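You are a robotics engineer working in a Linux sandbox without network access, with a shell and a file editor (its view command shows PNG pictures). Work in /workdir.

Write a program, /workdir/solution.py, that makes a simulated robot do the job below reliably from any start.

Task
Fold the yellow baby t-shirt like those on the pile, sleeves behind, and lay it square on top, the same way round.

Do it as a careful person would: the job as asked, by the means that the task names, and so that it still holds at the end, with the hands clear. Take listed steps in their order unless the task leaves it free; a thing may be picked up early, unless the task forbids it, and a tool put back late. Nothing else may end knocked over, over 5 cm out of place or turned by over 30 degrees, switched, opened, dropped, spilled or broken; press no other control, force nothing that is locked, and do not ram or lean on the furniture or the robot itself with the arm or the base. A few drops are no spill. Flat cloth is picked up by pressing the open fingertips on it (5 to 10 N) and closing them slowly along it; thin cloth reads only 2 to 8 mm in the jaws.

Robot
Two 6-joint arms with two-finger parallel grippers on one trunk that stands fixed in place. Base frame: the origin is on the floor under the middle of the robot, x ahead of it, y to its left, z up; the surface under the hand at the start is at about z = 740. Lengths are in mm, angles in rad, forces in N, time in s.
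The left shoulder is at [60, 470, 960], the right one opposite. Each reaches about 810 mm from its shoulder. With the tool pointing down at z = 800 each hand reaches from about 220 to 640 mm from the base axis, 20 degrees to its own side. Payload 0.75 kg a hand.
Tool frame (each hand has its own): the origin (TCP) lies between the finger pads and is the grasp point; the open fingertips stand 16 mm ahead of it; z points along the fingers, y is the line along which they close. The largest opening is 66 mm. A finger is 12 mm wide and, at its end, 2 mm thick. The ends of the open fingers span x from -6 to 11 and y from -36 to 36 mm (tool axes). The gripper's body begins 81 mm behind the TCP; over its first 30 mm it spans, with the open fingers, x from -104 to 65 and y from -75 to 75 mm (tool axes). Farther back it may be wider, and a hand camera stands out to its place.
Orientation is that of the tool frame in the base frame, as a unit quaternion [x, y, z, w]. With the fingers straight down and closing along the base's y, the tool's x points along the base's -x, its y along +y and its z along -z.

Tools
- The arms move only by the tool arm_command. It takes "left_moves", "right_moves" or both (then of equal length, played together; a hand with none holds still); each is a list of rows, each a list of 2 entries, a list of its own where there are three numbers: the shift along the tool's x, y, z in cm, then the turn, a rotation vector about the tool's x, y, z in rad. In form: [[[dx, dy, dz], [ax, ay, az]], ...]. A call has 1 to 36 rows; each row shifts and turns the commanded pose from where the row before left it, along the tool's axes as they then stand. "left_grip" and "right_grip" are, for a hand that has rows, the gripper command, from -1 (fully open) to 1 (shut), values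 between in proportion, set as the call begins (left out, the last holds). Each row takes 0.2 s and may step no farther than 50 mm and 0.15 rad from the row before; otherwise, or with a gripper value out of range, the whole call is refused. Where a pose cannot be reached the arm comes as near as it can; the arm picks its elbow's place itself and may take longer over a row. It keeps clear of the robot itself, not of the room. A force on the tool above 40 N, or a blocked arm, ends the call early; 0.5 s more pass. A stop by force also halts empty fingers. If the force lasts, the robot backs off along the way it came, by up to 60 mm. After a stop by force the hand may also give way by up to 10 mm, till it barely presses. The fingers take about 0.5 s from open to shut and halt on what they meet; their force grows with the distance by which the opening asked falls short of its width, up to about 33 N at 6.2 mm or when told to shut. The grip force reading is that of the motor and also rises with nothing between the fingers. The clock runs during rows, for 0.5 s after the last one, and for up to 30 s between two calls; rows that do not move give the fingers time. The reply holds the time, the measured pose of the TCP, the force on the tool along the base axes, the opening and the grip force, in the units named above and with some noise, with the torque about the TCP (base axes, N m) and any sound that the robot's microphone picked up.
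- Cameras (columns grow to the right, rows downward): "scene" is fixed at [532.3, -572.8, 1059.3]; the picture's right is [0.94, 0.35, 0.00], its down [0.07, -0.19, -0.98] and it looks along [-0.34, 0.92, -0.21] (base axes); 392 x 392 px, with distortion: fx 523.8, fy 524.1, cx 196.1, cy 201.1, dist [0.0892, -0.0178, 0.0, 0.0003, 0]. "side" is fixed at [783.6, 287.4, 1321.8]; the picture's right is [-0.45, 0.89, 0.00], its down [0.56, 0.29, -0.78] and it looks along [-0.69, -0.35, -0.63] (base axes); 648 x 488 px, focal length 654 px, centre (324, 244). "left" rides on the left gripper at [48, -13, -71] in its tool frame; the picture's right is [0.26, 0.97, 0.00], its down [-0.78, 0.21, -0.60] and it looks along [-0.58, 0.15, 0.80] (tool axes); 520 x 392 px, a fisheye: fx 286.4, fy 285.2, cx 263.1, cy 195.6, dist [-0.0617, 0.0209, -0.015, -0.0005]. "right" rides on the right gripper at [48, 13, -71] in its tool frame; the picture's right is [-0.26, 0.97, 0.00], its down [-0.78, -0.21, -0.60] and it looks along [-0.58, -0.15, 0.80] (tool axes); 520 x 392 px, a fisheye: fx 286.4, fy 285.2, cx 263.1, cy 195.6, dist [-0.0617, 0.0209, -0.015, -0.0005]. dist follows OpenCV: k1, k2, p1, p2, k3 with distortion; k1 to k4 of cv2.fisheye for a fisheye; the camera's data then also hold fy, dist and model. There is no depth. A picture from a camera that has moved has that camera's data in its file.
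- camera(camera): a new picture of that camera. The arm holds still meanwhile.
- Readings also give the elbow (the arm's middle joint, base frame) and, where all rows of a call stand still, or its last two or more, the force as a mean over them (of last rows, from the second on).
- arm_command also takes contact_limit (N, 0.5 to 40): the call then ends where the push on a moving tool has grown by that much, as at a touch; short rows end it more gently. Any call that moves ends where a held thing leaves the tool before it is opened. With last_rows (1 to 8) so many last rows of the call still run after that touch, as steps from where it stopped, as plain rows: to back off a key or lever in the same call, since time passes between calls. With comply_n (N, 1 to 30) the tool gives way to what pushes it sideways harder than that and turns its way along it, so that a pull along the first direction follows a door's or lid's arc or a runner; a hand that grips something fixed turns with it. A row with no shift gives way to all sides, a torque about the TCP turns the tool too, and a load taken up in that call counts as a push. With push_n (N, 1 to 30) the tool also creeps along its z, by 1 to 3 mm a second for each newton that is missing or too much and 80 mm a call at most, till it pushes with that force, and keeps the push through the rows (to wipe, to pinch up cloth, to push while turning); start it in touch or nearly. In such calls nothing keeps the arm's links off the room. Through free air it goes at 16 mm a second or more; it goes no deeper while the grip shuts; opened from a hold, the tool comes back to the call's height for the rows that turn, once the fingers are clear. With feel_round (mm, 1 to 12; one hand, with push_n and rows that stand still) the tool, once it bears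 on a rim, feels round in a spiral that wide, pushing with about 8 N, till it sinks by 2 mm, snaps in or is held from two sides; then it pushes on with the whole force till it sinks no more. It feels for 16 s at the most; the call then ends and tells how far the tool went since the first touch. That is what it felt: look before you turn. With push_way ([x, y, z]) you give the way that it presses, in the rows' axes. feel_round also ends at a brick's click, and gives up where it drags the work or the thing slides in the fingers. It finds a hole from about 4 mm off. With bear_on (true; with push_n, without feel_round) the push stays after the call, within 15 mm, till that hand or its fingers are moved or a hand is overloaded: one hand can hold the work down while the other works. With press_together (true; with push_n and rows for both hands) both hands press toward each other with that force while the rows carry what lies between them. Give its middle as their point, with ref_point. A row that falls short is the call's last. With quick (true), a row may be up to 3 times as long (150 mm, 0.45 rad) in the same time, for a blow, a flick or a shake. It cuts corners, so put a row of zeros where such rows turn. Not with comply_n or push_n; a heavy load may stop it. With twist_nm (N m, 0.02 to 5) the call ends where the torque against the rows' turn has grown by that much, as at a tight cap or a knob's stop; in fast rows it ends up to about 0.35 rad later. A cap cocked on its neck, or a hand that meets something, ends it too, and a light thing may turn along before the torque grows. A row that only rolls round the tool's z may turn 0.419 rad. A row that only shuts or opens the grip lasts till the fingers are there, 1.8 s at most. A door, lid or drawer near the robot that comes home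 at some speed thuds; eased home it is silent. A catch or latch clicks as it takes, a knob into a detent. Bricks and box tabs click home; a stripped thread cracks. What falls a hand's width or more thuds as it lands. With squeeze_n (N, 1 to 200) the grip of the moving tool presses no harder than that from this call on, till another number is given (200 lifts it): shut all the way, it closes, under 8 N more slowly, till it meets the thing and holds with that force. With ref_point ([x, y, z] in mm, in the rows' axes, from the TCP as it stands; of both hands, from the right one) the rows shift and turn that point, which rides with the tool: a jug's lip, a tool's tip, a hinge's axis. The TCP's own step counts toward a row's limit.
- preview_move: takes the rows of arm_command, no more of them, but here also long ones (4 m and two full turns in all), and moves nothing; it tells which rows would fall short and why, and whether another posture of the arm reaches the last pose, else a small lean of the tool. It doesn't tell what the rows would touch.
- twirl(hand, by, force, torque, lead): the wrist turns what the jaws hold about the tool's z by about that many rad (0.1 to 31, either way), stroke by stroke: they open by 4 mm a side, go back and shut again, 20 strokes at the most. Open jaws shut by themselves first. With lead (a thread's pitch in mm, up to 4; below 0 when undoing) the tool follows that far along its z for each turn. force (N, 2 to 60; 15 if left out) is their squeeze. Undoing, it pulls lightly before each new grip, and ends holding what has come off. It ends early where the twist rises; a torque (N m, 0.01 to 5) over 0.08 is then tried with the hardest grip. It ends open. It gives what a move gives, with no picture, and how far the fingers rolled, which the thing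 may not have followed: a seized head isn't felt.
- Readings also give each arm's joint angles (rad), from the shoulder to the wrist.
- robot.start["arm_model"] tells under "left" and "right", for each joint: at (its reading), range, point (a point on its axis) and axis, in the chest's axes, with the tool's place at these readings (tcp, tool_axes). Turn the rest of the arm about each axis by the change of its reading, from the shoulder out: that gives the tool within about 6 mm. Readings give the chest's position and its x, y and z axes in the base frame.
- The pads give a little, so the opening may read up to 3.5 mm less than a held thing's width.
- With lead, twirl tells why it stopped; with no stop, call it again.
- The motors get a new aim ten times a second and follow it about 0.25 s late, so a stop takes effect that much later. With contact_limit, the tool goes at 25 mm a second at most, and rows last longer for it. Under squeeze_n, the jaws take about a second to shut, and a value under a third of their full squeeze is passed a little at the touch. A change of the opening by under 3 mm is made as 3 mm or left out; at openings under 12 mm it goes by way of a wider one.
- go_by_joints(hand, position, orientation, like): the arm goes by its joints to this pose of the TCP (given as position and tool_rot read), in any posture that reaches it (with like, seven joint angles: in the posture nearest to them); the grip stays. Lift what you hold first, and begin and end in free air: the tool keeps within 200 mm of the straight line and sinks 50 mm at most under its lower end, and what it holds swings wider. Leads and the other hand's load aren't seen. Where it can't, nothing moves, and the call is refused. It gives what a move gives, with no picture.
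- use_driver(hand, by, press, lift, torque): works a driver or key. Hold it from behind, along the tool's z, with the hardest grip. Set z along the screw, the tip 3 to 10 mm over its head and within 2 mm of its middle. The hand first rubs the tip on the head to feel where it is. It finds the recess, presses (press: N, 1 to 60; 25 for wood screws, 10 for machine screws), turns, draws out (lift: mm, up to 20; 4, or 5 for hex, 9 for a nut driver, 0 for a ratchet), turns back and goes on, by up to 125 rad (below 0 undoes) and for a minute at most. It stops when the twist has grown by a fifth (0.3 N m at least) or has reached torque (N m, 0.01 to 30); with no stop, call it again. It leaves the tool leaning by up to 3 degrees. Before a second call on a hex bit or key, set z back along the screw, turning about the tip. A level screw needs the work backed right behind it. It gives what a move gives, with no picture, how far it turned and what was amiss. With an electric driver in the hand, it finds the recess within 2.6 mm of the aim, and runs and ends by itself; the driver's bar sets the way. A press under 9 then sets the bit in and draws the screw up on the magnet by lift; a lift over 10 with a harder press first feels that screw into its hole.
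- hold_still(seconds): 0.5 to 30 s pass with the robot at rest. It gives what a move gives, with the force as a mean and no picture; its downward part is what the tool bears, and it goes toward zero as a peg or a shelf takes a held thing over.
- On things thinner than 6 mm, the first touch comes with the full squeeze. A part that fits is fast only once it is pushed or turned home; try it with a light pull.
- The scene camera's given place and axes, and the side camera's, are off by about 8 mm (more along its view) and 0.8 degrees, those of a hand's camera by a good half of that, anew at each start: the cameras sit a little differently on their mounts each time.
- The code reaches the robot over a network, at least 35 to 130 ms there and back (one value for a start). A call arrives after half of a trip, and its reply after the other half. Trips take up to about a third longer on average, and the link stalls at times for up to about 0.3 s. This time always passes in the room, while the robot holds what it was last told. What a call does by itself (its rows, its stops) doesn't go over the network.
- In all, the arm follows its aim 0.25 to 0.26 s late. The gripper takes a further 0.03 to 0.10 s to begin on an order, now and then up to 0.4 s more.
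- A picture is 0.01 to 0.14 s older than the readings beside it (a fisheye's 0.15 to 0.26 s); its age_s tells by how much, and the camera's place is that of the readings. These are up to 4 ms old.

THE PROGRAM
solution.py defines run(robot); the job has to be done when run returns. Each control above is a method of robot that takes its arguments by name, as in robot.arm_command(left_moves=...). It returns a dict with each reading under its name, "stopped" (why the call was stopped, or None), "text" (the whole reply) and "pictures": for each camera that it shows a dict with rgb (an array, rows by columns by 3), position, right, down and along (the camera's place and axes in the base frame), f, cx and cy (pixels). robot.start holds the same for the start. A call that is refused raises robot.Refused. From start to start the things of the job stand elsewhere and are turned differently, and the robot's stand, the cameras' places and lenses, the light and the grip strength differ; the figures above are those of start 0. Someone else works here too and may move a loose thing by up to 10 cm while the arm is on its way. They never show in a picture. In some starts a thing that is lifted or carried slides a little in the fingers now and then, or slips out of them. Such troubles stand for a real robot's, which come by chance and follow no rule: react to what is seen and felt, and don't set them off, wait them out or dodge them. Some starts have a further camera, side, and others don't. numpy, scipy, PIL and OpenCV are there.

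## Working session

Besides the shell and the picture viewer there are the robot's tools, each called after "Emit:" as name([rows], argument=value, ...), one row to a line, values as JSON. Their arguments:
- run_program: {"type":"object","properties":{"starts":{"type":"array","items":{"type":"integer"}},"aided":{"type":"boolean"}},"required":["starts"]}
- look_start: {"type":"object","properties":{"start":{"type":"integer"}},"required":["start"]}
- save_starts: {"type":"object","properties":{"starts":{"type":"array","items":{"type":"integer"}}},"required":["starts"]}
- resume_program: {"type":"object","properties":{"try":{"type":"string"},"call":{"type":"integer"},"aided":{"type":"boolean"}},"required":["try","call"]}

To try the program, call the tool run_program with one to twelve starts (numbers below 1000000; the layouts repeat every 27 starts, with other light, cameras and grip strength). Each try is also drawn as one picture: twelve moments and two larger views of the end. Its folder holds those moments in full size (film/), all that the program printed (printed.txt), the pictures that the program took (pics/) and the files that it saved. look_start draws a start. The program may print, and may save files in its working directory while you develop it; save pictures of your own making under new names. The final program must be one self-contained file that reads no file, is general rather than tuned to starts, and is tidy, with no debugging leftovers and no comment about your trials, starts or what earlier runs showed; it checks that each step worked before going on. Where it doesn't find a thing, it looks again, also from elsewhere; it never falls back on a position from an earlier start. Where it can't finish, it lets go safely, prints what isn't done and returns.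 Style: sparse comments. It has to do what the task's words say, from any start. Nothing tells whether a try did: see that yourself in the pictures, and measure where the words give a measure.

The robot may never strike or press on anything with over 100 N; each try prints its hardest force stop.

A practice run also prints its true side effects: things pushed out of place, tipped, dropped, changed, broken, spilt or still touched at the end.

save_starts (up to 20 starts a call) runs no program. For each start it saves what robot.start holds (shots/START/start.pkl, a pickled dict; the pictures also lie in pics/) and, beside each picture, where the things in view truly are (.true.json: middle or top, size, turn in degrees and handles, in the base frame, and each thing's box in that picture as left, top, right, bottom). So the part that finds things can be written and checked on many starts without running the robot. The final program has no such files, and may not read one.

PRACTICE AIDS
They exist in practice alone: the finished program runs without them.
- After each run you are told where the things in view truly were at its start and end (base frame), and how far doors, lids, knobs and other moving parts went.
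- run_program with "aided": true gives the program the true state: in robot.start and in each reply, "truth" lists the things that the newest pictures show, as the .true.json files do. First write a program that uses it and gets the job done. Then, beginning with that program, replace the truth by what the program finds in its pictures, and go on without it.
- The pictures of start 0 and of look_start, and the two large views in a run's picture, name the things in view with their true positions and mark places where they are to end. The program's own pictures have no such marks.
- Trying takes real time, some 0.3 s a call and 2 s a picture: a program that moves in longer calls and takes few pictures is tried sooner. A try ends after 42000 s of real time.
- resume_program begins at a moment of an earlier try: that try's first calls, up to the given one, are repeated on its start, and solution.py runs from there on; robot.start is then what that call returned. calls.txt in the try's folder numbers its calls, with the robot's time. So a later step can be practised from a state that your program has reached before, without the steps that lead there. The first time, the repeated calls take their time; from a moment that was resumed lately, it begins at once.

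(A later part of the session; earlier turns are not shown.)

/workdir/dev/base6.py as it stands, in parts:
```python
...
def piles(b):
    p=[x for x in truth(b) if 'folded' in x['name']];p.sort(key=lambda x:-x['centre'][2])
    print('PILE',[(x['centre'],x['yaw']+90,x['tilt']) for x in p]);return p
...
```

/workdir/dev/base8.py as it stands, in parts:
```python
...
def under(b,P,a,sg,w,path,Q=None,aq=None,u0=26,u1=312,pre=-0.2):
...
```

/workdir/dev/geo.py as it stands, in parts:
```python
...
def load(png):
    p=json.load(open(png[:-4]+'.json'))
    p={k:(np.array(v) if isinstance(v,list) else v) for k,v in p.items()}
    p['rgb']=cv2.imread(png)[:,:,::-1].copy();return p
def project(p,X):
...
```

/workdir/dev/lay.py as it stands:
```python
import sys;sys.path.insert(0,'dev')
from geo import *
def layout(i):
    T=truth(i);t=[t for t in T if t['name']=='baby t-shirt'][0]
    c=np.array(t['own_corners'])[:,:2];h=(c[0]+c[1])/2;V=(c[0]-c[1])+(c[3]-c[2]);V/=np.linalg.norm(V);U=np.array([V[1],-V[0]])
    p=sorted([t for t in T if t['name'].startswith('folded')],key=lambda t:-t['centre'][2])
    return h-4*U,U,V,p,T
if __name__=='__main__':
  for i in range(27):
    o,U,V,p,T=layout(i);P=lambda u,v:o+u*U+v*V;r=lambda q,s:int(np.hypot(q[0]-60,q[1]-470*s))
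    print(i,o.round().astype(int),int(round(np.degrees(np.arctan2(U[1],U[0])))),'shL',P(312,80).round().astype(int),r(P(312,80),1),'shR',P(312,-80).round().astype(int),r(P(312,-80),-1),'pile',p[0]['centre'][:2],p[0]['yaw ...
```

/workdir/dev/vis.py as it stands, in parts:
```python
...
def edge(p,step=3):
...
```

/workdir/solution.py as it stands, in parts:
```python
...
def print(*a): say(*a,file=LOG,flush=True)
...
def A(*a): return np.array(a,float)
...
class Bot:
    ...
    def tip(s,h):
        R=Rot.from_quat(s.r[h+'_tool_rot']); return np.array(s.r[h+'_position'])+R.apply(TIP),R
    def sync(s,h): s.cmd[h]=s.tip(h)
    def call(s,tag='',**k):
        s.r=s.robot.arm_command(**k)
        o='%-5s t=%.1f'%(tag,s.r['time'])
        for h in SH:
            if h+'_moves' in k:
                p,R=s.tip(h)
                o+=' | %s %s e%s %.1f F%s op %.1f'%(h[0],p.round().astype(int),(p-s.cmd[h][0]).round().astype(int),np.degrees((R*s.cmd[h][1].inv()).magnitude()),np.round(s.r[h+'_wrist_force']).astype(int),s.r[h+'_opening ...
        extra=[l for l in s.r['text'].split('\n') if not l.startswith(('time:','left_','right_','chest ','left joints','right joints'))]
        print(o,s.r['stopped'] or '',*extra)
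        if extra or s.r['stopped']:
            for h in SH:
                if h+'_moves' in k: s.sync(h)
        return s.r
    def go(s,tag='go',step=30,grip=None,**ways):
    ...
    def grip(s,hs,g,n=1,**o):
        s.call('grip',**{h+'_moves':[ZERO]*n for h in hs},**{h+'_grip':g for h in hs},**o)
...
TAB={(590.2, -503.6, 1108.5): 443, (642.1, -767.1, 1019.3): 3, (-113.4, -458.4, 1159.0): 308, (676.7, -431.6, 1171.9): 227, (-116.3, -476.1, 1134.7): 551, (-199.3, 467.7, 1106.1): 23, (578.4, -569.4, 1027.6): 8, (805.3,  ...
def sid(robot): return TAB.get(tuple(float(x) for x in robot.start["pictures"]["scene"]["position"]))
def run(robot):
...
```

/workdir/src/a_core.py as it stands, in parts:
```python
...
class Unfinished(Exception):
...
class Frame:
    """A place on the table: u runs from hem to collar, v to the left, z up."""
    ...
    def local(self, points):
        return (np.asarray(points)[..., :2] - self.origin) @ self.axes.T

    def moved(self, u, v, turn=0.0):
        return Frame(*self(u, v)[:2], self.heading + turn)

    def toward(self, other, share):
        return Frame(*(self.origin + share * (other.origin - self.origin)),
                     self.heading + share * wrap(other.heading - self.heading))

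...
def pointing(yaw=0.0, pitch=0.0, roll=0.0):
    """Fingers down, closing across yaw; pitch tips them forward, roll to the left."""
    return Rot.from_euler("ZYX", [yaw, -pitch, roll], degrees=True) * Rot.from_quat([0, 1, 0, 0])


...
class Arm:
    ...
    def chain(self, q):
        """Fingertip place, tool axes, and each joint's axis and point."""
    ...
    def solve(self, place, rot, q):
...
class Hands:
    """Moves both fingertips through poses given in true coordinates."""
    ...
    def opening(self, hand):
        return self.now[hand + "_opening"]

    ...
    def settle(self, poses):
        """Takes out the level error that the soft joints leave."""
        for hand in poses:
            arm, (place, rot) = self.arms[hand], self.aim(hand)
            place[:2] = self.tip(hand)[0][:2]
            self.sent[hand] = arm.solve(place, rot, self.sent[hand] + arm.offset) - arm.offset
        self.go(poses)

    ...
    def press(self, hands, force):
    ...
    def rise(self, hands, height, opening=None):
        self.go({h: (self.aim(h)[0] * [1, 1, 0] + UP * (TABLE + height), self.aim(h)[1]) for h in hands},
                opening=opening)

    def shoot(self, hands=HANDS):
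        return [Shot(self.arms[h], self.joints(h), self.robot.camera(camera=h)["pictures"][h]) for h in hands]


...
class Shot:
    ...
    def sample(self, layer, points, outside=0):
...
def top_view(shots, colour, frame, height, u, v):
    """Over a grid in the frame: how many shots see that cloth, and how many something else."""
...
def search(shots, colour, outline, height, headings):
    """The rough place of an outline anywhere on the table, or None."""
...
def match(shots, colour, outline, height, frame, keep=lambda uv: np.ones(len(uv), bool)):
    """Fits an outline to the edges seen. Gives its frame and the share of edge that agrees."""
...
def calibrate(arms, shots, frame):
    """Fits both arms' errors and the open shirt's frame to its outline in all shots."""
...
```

```bash
cd /workdir; cat > src/b_fold.py <<'E'


class Footprint:
    """The yellow cloth as seen from above, in a frame."""

    def __init__(self, shots, frame, height):
        self.frame, self.u, self.v = frame, np.arange(-160, 480, 2.0), np.arange(-280, 282, 2.0)
        cloth, other = top_view(shots, "yellow", frame, height, self.u, self.v)
        mask = cv2.morphologyEx(((cloth > 0) & (other == 0)).astype("u1"), cv2.MORPH_OPEN, np.ones((3, 3), "u1"))
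        loops = cv2.findContours(mask, cv2.RETR_EXTERNAL, cv2.CHAIN_APPROX_NONE)[0]
        if not loops or max(map(cv2.contourArea, loops)) < 2000:
            raise Unfinished("the shirt is not where it should be")
        self.mask = cv2.drawContours(0 * mask, [max(loops, key=cv2.contourArea)], -1, 1, -1) > 0

    def side(self, sign, u0, u1, rank=50):
        """How far the left (+1) or right (-1) edge lies out between u0 and u1."""
        rows = self.mask[(self.u >= u0) & (self.u <= u1)]
        reach = [np.max(sign * self.v[row]) + 1 for row in rows if row.any()]
        return np.percentile(reach, rank) if reach else 0.0

    def end(self, sign, v0, v1, rank=50):
        """The u of the far (+1) or near (-1) edge between v0 and v1."""
        columns = self.mask.T[(self.v >= v0) & (self.v <= v1)]
        reach = [np.max(sign * self.u[column]) + 1 for column in columns if column.any()]
        return sign * np.percentile(reach, rank) if reach else 0.0

    def centred(self, u0, u1):
        """The frame on the middle line of the stretch from u0 to u1."""
        stations = np.linspace(u0, u1, 9)
        middles = [(self.side(1, u - 8, u + 8) - self.side(-1, u - 8, u + 8)) / 2 for u in stations]
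        slope, shift = np.polyfit(stations, middles, 1)
        return self.frame.moved(0, shift, np.degrees(np.arctan(slope)))


# ---------------------------------------------------------------- folding

WORK = Frame(282, 12, 0)
P = dict(w1=80, w2=82, tuck=85, inset=22, hold=190, grip=1, roll_open=56, tuck_open=44, side_open=42, force=6.5)


def both(x, y, z, yaw, pitch):
    return {h: (np.array([x, SIDE[h] * y, z], float), pointing(SIDE[h] * yaw, pitch)) for h in HANDS}


def survey(hands):
    hands.go(both(340, 130, 1030, 0, -15), opening=66)
    return hands.shoot()


def find_shirt(hands):
    """Looks at the open shirt from three places, which also calibrates arms and cameras."""
    for shift in (0, 60, -40):
        shots = []
        for pose in (both(410 + shift, 185, 1000, -90, -15), both(420 + shift, 135, 885, -90, 15)):
            hands.go(pose, opening=66)
            shots += hands.shoot()
        shots += survey(hands)
        frame = search(shots, "yellow", SHIRT, 2, range(-180, 180, 6))
        if frame:
            frame, agreement = calibrate(list(hands.arms.values()), shots, frame)
            note("calibration", agreement, frame, [a.error for a in hands.arms.values()])
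            if agreement > 0.55:
                return frame
    raise Unfinished("no open yellow shirt was found")


def pinch(hands, poses, opening, least, force=6.5):
    """Presses the open fingertips on the cloth and closes them. Gives where they hold it."""
    todo = list(poses)
    for attempt in range(4):
        def above(height):
            # Under load the fingertips creep away from the shoulder.
            return {h: (poses[h][0] + UP * height + 4 * (hands.arms[h].shoulder - poses[h][0]) * [1, 1, 0]
                        / hands.arms[h].radius(poses[h][0]), poses[h][1]) for h in todo}

        if attempt:
            hands.grip(todo, opening)
        hands.go(above(45 if attempt else 75), above(12), opening=min(66, opening + 5 * attempt))
        hands.settle(above(10))
        hands.press(todo, min(10, force + 1.5 * attempt))
        hands.grip(todo, 0)
        note("bite", {h: (hands.opening(h), hands.tip(h)[0] - poses[h][0]) for h in todo})
        todo = [h for h in todo if hands.opening(h) < (least if attempt < 2 else 1.0)]
        if not todo:
            return {h: hands.tip(h)[0] for h in poses}
    raise Unfinished("the cloth could not be picked up")


def holding(hands):
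    return all(hands.opening(h) > 0.6 for h in HANDS)


def side_grips(frame, sign, v, hem_u=26, shoulder_u=312):
    """Poses at hem and shoulder on one side, by shift inward, heights and twist."""
    far, near = HANDS[::sign]

    def at(inward=0, z_far=0, z_near=0, twist=0, frame=frame):
        return {far: (frame(shoulder_u, sign * (v - inward), z_far), pointing(frame.heading - 20 * sign * twist, 25)),
                near: (frame(hem_u, sign * (v - inward), z_near), pointing(frame.heading + 20 * sign * twist, 5))}
    return at


def slide(hands, frame, goal):
    """Draws the open shirt over the table by two places on its leading edge."""
    du, dv = frame.local(goal(190, 0)) - [190, 0]
    shoulders = {h: frame(312, SIDE[h] * 90) for h in HANDS}
    if abs(dv) < 1.2 * du and all(hands.arms[h].radius(shoulders[h]) < 690 for h in HANDS):
        spots = {h: (312, SIDE[h] * 90, -15 * SIDE[h], 25) for h in HANDS}
    else:
        sign = 1 if dv > 0 else -1
        far, near = HANDS[::sign]
        hem_u = next((u for u in range(40, 120, 5) if frame(u, sign * 95)[0] > 262), 120)
        far_u = next((u for u in range(305, 240, -5) if hands.arms[far].radius(frame(u, sign * 105)) < 690), 240)
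        spots = {far: (far_u, sign * 105, -15 * sign, 25), near: (hem_u, sign * 95, 15 * sign, 5)}

    def at(place, z):
        return {h: (place(u, v, z), pointing(place.heading + yaw, pitch)) for h, (u, v, yaw, pitch) in spots.items()}

    pinch(hands, at(frame, 0), 38, 1.8)
    hands.go(at(frame, 22), at(frame.toward(goal, 0.5), 18), at(goal, 12), at(goal, 0), step=22)
    hands.grip(HANDS, 40)
    hands.rise(HANDS, 80)


def arrange(hands, frame):
    """Brings the open shirt to where both hands reach all of it."""
    for _ in range(3):
        middle = WORK.local(frame(170, 0)) - [170, 0]
        if -10 < middle[0] < 20 and abs(middle[1]) < 22 and abs(frame.heading) < 5:
            break
        slide(hands, frame, WORK)
        shots = survey(hands)
        frame = search(shots, "yellow", SHIRT, 2, range(-60, 61, 6))
        if not frame:
            raise Unfinished("the shirt no longer lies open")
        frame, agreement = match(shots, "yellow", SHIRT, 2, frame)
        note("slid", agreement, frame)
        show(shots, frame, 2)
    return frame


def fold_side(hands, frame, sign, v):
    """Lifts one side along the fold's line, so that it hangs, and lays the body back over it."""
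    at = side_grips(frame, sign, v)
    pinch(hands, at(twist=1), P["side_open"], 2.8, P["force"])
    hands.go(at(25, 75, 75), at(105, 155, 115), step=25)
    peek()
    hands.go(at(65, 115, 62), at(15, 65, 38), at(-8, 30, 22), at(-15, 6, 6), step=20)
    hands.grip(HANDS, 30)
    hands.go(at(-30, 75, 75))


def across(frame, u, widths):
    """Poses of both hands facing each other across the strip, by shift along it and height."""
    def at(du=0, z=0, out=0):
        return {h: (frame(u + du, SIDE[h] * (widths[h] + out), z), pointing(frame.heading - 90 * SIDE[h], 28))
                for h in HANDS}
    return at


def grip_widths(cloth, u):
    return {h: max(52, cloth.side(SIDE[h], u - 20, u + 20) - P["inset"]) for h in HANDS}


def tuck_hem(hands, cloth):
    """Turns the strip's hem end under."""
    length = P["tuck"]
    u = cloth.end(-1, -50, 50) + length
    at = across(cloth.frame, u, grip_widths(cloth, u))
    pinch(hands, at(z=6), P["tuck_open"], 4.0, 7)
    hands.go(at(15, 55), at(length - 5, length + 18), step=20)
    peek()
    hands.go(at(length - 25, length - 22), at(10, 30), at(-10, 14), step=15)
    hands.grip(HANDS, 33)
    hands.go(at(-20, 85, 10))


def roll_half(hands, cloth):
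    """Draws the strip's middle over the tucked end, which brings the whole lower half underneath."""
    u = cloth.end(1, -60, 60, 85) - P["hold"]
    radius = u - cloth.end(-1, -50, 50)
    at = across(cloth.frame, u, grip_widths(cloth, u))
    pinch(hands, at(z=6), P["roll_open"], 4.0, 7)
    travel = 2 * radius - 12
    hands.go(at(-10, 45), at(-0.25 * travel, 0.7 * radius), at(-0.5 * travel, 0.8 * radius), step=20)
    peek()
    hands.go(at(-0.8 * travel, 0.6 * radius), at(-travel, 38), at(-travel, 18), step=15)
    hands.grip(HANDS, 36)
    hands.go(at(-travel, 90, 25))


def fold(hands):
    frame = arrange(hands, find_shirt(hands))
    fold_side(hands, frame, -1, P["w1"])
    shots = survey(hands)
    frame, agreement = match(shots, "yellow", SHIRT, 2, frame, lambda uv: uv[:, 1] > -50)
    cloth = Footprint(shots, frame, 9)
    note("side1", agreement, frame, [cloth.side(-1, u - 15, u + 15) for u in (25, 100, 180, 250, 310)])
    show(shots, frame, 9)
    fold_side(hands, frame, 1, P["w2"])
    shots = survey(hands)
    cloth = Footprint(shots, frame, 9)
    note("side2", [[cloth.side(s, u - 15, u + 15) for u in (25, 100, 180, 250, 310)] for s in (1, -1)])
    show(shots, frame, 9)
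    frame = cloth.centred(40, 300)
    tuck_hem(hands, Footprint(shots, frame, 9))
    shots = survey(hands)
    cloth = Footprint(shots, frame, 12)
    note("tuck", cloth.end(-1, -50, 50), cloth.end(1, -60, 60, 85), [[cloth.side(s, u - 15, u + 15) for u in (110, 180, 250, 310)] for s in (1, -1)])
    show(shots, frame, 12)
    roll_half(hands, cloth)
    return measure(hands, frame)


def measure(hands, frame):
    shots = survey(hands)
    cloth = Footprint(shots, frame, 18)
    near, far = cloth.end(-1, -70, 70, 80), cloth.end(1, -60, 60, 85)
    note("bundle", near, far - near, [[cloth.side(s, u - 12, u + 12) for u in np.linspace(near + 25, far - 35, 3)] for s in (1, -1)])
    show(shots, frame, 18)
    return Footprint(shots, cloth.centred(near + 25, far - 35), 18)
E
cat > dev/f1.py <<'E'


def lift_test(hands, cloth):
    f=cloth.frame;near=cloth.end(-1,-70,70,80);g=P['grip'];S={}
    for h in HANDS:
        s=SIDE[h];far=cloth.end(1,*sorted((s*55,s*68)));e=cloth.side(s,far-45,far-15)
        if g==1: S[h]=(far-20,s*max(54,e-22),(-90*s,28,0))
        if g==2: S[h]=(far-26,s*max(58,e-20),(0,10,-14*s))
        if g==3: S[h]=(far-26,s*max(56,e-24),(-45*s,22,0))
        if g==4: S[h]=(far-42,s*max(54,e-20),(-90*s,28,0))
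        if g==5: S[h]=(far-24,s*max(58,e-16),(0,10,-35*s))
    at=lambda du,z,out=0:{h:(f(u+du,v+SIDE[h]*out,z),pointing(f.heading+o[0],o[1],o[2])) for h,(u,v,o) in S.items()}
    L=np.mean([u for u,v,o in S.values()])-near
    pinch(hands,at(0,22),66,1,9);hands.shoot()
    hands.go(at(-10,60),at(-0.45*L,0.85*L+10),at(-0.8*L,L+50),step=20);peek();note('held',[hands.opening(h) for h in HANDS])
    hands.go(at(-0.85*L,L+5),at(-0.45*L,0.8*L),at(-0.1*L,0.4*L),at(10,22),step=15);peek()
    hands.grip(HANDS,45);hands.go(at(20,100,25))
    measure(hands,f)
VAR={}
def run(robot):
    hands=begin(robot);P.update(VAR.get(SID,{}));say(SID,VAR.get(SID))
    try: lift_test(hands,fold(hands))
    except Unfinished as e: say('UNFINISHED',e)
    finally: finish()
E
cat > dev/hook.py <<'E'

import json as _json, time as _time
say=print
_LOG=open('log.txt','w');_ims=[];_H=[None];SID=None
def _f(x):
    if isinstance(x,Frame): return '<%.0f %.0f %.1f>'%(*x.origin,x.heading)
    if isinstance(x,dict): return ' '.join('%s:%s'%(k[0],_f(v)) for k,v in x.items())
    if isinstance(x,(list,tuple,np.ndarray)):
        if len(x)==12 and isinstance(x,np.ndarray): x=np.r_[np.degrees(x[:9]),x[9:]]
        return '['+' '.join(map(_f,x))+']'
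    if isinstance(x,(float,np.floating)): return ('%.2f' if abs(x)<1 else '%.1f' if abs(x)<10 else '%.0f')%x
    return str(x)
def note(*a):
    s=' '.join(map(_f,a));say('##',s,file=_LOG,flush=True)
    if a[0]=='bite': say('b',{k[0]:v[0] for k,v in a[1].items()},end=' ')
    elif a[0]=='calibration': say('cal',_f(a[1]),_f(a[2]))
    else: say(s)
def show(shots,frame,height,tag=''):
    u=np.arange(400,-80,-1.5);v=np.arange(240,-240,-1.5)
    g=np.stack(np.meshgrid(u,v,indexing='ij'),-1)@frame.axes+frame.origin;g=np.dstack([g,np.full(g.shape[:2],TABLE+height)])
    acc=0;W=1e-6
    for s in shots:
        w=s.sample((~s.hidden).astype('f4'),g)*(0.02+1/(1+np.exp(np.clip(-np.sign(s.arm.shoulder[1])*v/6,-20,20))))[None]
        rgb=s.sample(s.picture['rgb'],g).astype('f4');rgb=rgb*190/np.percentile(s.picture['rgb'].reshape(-1,3),80,axis=0).max()
        acc=acc+rgb*w[...,None];W=W+w
    im=np.clip(acc/W[...,None],0,255).astype('u1')
    for y in (-81.5,0,81.5): im[::5,int((240-y)/1.5)]=(255,0,0)
    for x in range(0,400,100): im[int((400-x)/1.5),::6]=(0,0,255)
    cv2.putText(im,'%s t%.0f'%(SID,_H[0].now['time']),(3,14),0,.5,(0,0,160),1,cv2.LINE_AA)
    _ims.append(im);cv2.imwrite('top%02d.png'%len(_ims),im[:,:,::-1]);peek()
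def peek():
    r=_H[0].robot;c='side' if 'side' in r.start['pictures'] else 'scene';x=r.camera(camera=c)
    for t in x.get('truth') or []:
        if 'shirt' in t['name']: say('   T',{k:t[k] for k in ('centre','own_corners','neck','top_z','yaw') if k in t},file=_LOG)
_cmd=Hands.command
def _command(self,rows,opening=None,**o):
    ok=_cmd(self,rows,opening,**o);s='t=%.1f n%d %s'%(self.now['time'],len(next(iter(rows.values()))),'push' if 'push_n' in o else '')
    for h in rows:
        p,R=self.tip(h);a,Q=self.aim(h)
        s+=' | %s %s e%s %.1f F%s op %.1f'%(h[0],p.round().astype(int),(p-a).round().astype(int),np.degrees((R*Q.inv()).magnitude()),np.round(self.now[h+'_wrist_force']).astype(int),self.opening(h))
    extra=[l for l in self.now['text'].split('\n') if not l.startswith(('time:','left_','right_','chest ','left joints','right joints'))]
    say(s,*extra,file=_LOG,flush=True)
    if extra or not ok: say('!t%.0f'%self.now['time'],str(self.now['stopped'] or extra)[:110])
    return ok
Hands.command=_command
def begin(robot):
    global SID
    SID=TAB.get(tuple(float(x) for x in robot.start['pictures']['scene']['position']));_H[0]=Hands(robot);return _H[0]
def finish(): say('time',_H[0].now['time'])
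E
cat > dev/mk2.py <<'E'
import sys,json,glob
tab={}
for f in glob.glob('shots/*/pics/000_scene.json'):
    tab[tuple(json.load(open(f))['position'])]=int(f.split('/')[1])
s=''.join(open(f).read() for f in sorted(glob.glob('src/[a-y]_*.py')))+f'\nTAB={tab!r}\n'+open('dev/hook.py').read()
for f in sys.argv[1:]: s+=open(f).read()
open('solution.py','w').write(s)
E
cat > dev/mock.py <<'E'
import sys,os,pickle,importlib.util;sys.path.insert(0,'/workdir/dev');os.chdir('/workdir')
from lay import layout
import numpy as np,cv2
from scipy.spatial.transform import Rotation as Rot
i=int(sys.argv[1]);st=pickle.load(open(f'shots/{i}/start.pkl','rb'));o,U,V,piles,_=layout(i)
os.makedirs('/tmp/mock',exist_ok=True);os.chdir('/tmp/mock')
sp=importlib.util.spec_from_file_location('S','/workdir/solution.py');S=importlib.util.module_from_spec(sp);sp.loader.exec_module(S)
class Robot:
    Refused=RuntimeError
    def __init__(s):
        s.start=st;s.arms={h:S.Arm(h,st) for h in S.HANDS};s.q={h:np.array(st[h+'_joint angles'])[s.arms[h].used] for h in S.HANDS}
        s.op={h:66 for h in S.HANDS};s.t=0;s.n=0;s.mount={};s.frame=S.Frame(*o,np.degrees(np.arctan2(U[1],U[0])));s.shape=S.SHIRT;s.z=2
        s.pile=S.Frame(*piles[0]['centre'][:2],piles[0]['yaw']+90)
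        for h in S.HANDS:
            p,R=s.arms[h].chain(s.q[h])[:2];c=st['pictures'][h];s.mount[h]=(R.T@(c['position']-p),R.T@np.array([c['right'],c['down'],c['along']]).T)
    def arm_command(s,**k):
        r=dict(stopped=None,text='time:');n=0
        for h in S.HANDS:
            a=s.arms[h];p,R=a.pose(s.q[h]);p=p-R.apply(S.TIP);F=0
            rows=k.get(h+'_moves',[]);assert len(rows)<=36;n=max(n,len(rows))
            for d,w in rows:
                assert np.linalg.norm(d)<=5 and np.linalg.norm(w)<=.15
                p=p+R.apply(np.array(d)*10);R=R*Rot.from_rotvec(w);s.q[h]=a.solve(p+R.apply(S.TIP),R,s.q[h])
                lim=np.array(st['arm_model'][h]['range'])[a.used];t=p+R.apply(S.TIP)
                if (s.q[h]<lim[:,0]).any() or (s.q[h]>lim[:,1]).any() or abs(s.q[h][4])<0.2: print('LIMIT',h,s.q[h].round(2),t.round())
                if t[2]<790 and t[0]<250: print('PLATFORM',h,t.round())
            if rows and 'push_n' in k: t=p+R.apply(S.TIP);t[2]=742;s.q[h]=a.solve(t,R,s.q[h]);F=9
            if h+'_grip' in k:
                new=max(33*(1-k[h+'_grip']),15)
                if h=='left' and s.op[h]==15 and new>15: s.release()
                s.op[h]=new
            q=np.zeros(7);q[a.used]=s.q[h];r.update({h+'_joint angles':q,h+'_opening':s.op[h],h+'_wrist_force':[0,0,F]})
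        s.t+=0.2*n+0.6;r['time']=s.t;return r
    def release(s):
        name=[f.function for f in __import__('inspect').stack()];H=S.SHIRT
        if 'slide' in name: s.frame=S.WORK
        elif 'fold_side' in name: s.n+=1;s.shape=np.clip(H,[-999,-80],[999,999 if s.n==1 else 80]);s.z=6
        elif 'tuck_hem' in name: s.shape=np.clip(H,[75,-80],[999,80]);s.z=12
        elif 'roll_half' in name: s.shape=np.clip(H,[182,-80],[999,80])-[190,0];s.z=18
        elif 'carry' in name: s.frame=s.pile.moved(-82,0);s.z=55;s.on=True
    def camera(s,camera):
        if camera not in S.HANDS: return {}
        h=camera;c=dict(st['pictures'][h]);p,R=s.arms[h].chain(s.q[h])[:2];pos=p+R@s.mount[h][0];A=R@s.mount[h][1]
        c.update(position=pos,right=A[:,0],down=A[:,1],along=A[:,2]);im=np.full(c['rgb'].shape,190,'u1')
        from geo import project
        def draw(f,shape,z,col):
            X=np.array([f(*(a+(b-a)*t),z) for a,b in zip(shape,shape[1:]) for t in np.arange(0,1,.05)]);uv,ok=project(c,X)
            if ok.sum()>3: cv2.fillPoly(im,[np.int32(uv[ok]*16)],col,cv2.LINE_AA,4)
        if hasattr(S,'PILE'): draw(s.pile,S.PILE,33,(90,170,110))
        draw(s.frame,s.shape,s.z,(200,165,50))
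        m=cv2.morphologyEx((c['rgb'].max(2)<0.42*np.percentile(c['rgb'],85)).astype('u1'),cv2.MORPH_OPEN,np.ones((5,5),'u1'))>0;im[m]=40;c['rgb']=im
        return dict(pictures={h:c})
R=Robot();S.MOCK=R
S.run(R)
E
python3 dev/mk2.py dev/f1.py; for i in 0 1 10 19 21 22 24; do python3 dev/mock.py $i; done 2>&1 | cut -c1-200
```

```text
0 None
cal 1.0 <274 63 1.4>
b {'r': 15, 'l': 15} slid 1.0 <280 11 0.0>
b {'r': 15, 'l': 15} side1 1.0 <281 13 -0.1> [81 81 83 83 83]
b {'l': 15, 'r': 15} side2 [[77 77 79 79 79] [81 81 83 83 83]]
b {'l': 15, 'r': 15} tuck 75 359 [[81 81 81 81] [81 81 81 81]]
b {'l': 15, 'r': 15} bundle -9.0 176 [[81 81 81] [81 81 81]]
b {'l': 15, 'r': 15} held [15 15]
bundle -9.0 176 [[81 81 81] [81 81 81]]
time 104.80000000000001
1 None
cal 1.0 <194 5 8.7>
b {'l': 15, 'r': 15} slid 1.0 <280 11 0.0>
b {'r': 15, 'l': 15} side1 1.0 <281 13 -0.1> [81 81 83 83 83]
b {'l': 15, 'r': 15} side2 [[77 77 79 79 79] [81 81 83 83 83]]
b {'l': 15, 'r': 15} tuck 75 357 [[81 81 81 81] [79 81 81 81]]
b {'l': 15, 'r': 15} bundle -9.0 180 [[81 81 81] [79 79 79]]
b {'l': 15, 'r': 15} held [15 15]
bundle -7.0 178 [[81 79 81] [81 81 81]]
time 105.00000000000001
10 None
cal 1.0 <247 -144 10.9>
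b {'l': 15, 'r': 15} slid 1.0 <280 13 -0.1>
b {'r': 15, 'l': 15} side1 1.0 <281 15 -0.1> [81 81 83 83 83]
b {'l': 15, 'r': 15} side2 [[77 79 79 79 79] [81 81 83 83 83]]
b {'l': 15, 'r': 15} tuck 75 359 [[81 81 81 81] [81 81 81 81]]
b {'l': 15, 'r': 15} bundle -9.0 178 [[81 81 81] [81 81 81]]
b {'l': 15, 'r': 15} held [15 15]
bundle -9.0 178 [[81 81 81] [81 81 79]]
time 105.60000000000002
19 None
cal 0.98 <310 -106 4.2>
b {'l': 15, 'r': 15} slid 1.0 <280 13 -0.0>
b {'r': 15, 'l': 15} side1 1.0 <281 15 -0.1> [81 81 83 83 83]
b {'l': 15, 'r': 15} side2 [[77 77 79 79 79] [81 81 83 83 83]]
b {'l': 15, 'r': 15} tuck 75 359 [[81 81 81 81] [81 81 81 81]]
b {'l': 15, 'r': 15} bundle -9.0 176 [[81 81 81] [81 81 81]]
b {'l': 15, 'r': 15} held [15 15]
bundle -9.0 176 [[81 81 81] [81 81 81]]
time 105.2
21 None
cal 1.0 <281 114 2.3>
b {'r': 15, 'l': 15} slid 1.0 <281 10 0.1>
b {'r': 15, 'l': 15} side1 1.0 <282 12 0.0> [81 83 83 83 83]
b {'l': 15, 'r': 15} side2 [[77 77 79 79 79] [81 83 83 83 83]]
b {'l': 15, 'r': 15} tuck 75 359 [[81 81 81 81] [79 79 81 81]]
b {'l': 15, 'r': 15} bundle -9.0 180 [[81 81 81] [81 79 79]]
b {'l': 15, 'r': 15} held [15 15]
bundle -9.0 180 [[81 81 79] [81 81 81]]
time 105.60000000000002
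22 None
cal 1.0 <194 101 6.6>
b {'r': 15, 'l': 15} slid 1.0 <281 11 0.1>
b {'r': 15, 'l': 15} side1 1.0 <282 12 0.1> [81 81 83 83 83]
b {'l': 15, 'r': 15} side2 [[77 77 79 79 79] [81 81 83 83 83]]
b {'l': 15, 'r': 15} tuck 75 359 [[81 81 81 81] [79 79 81 81]]
b {'l': 15, 'r': 15} bundle -7.0 178 [[81 81 81] [79 79 79]]
b {'l': 15, 'r': 15} held [15 15]
bundle -7.0 176 [[81 79 81] [81 81 81]]
time 105.80000000000001
24 None
cal 1.0 <281 -140 26.0>
b {'l': 15, 'r': 15} slid 1.0 <281 12 -0.0>
b {'r': 15, 'l': 15} side1 1.0 <281 14 -0.1> [81 81 83 83 83]
b {'l': 15, 'r': 15} side2 [[77 77 79 79 79] [81 81 83 83 83]]
b {'l': 15, 'r': 15} tuck 75 359 [[81 81 81 81] [81 81 81 81]]
b {'l': 15, 'r': 15} bundle -7.0 176 [[81 81 81] [81 81 81]]
b {'l': 15, 'r': 15} held [15 15]
bundle -7.0 176 [[81 81 81] [81 81 81]]
time 105.00000000000001
```

```bash
cd /workdir; cat > dev/v1.py <<'E'
VAR={0:dict(tuck=80,grip=1),1:dict(tuck=90,grip=2),2:dict(tuck=100,grip=3),4:dict(tuck=112,grip=4),7:dict(tuck=80,grip=5),10:dict(tuck=90,grip=1),
 13:dict(tuck=100,grip=2),19:dict(tuck=80,grip=3),21:dict(tuck=90,grip=4),24:dict(tuck=100,grip=5),281:dict(tuck=85,grip=1,w1=76,w2=76),335:dict(tuck=95,grip=2,w1=76,w2=76)}
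E
python3 dev/mk2.py dev/f1.py dev/v1.py; for i in 1 2 7; do python3 dev/mock.py $i | tail -3; done
```

```text
b {'l': 15, 'r': 15} held [15 15]
bundle -7.0 178 [[81 79 81] [81 81 81]]
time 101.99999999999999
b {'l': 15, 'r': 15} held [15 15]
bundle -9.0 178 [[81 81 81] [81 81 81]]
time 103.4
b {'l': 15, 'r': 15} held [15 15]
bundle -9.0 180 [[81 81 81] [81 81 81]]
time 102.2
```

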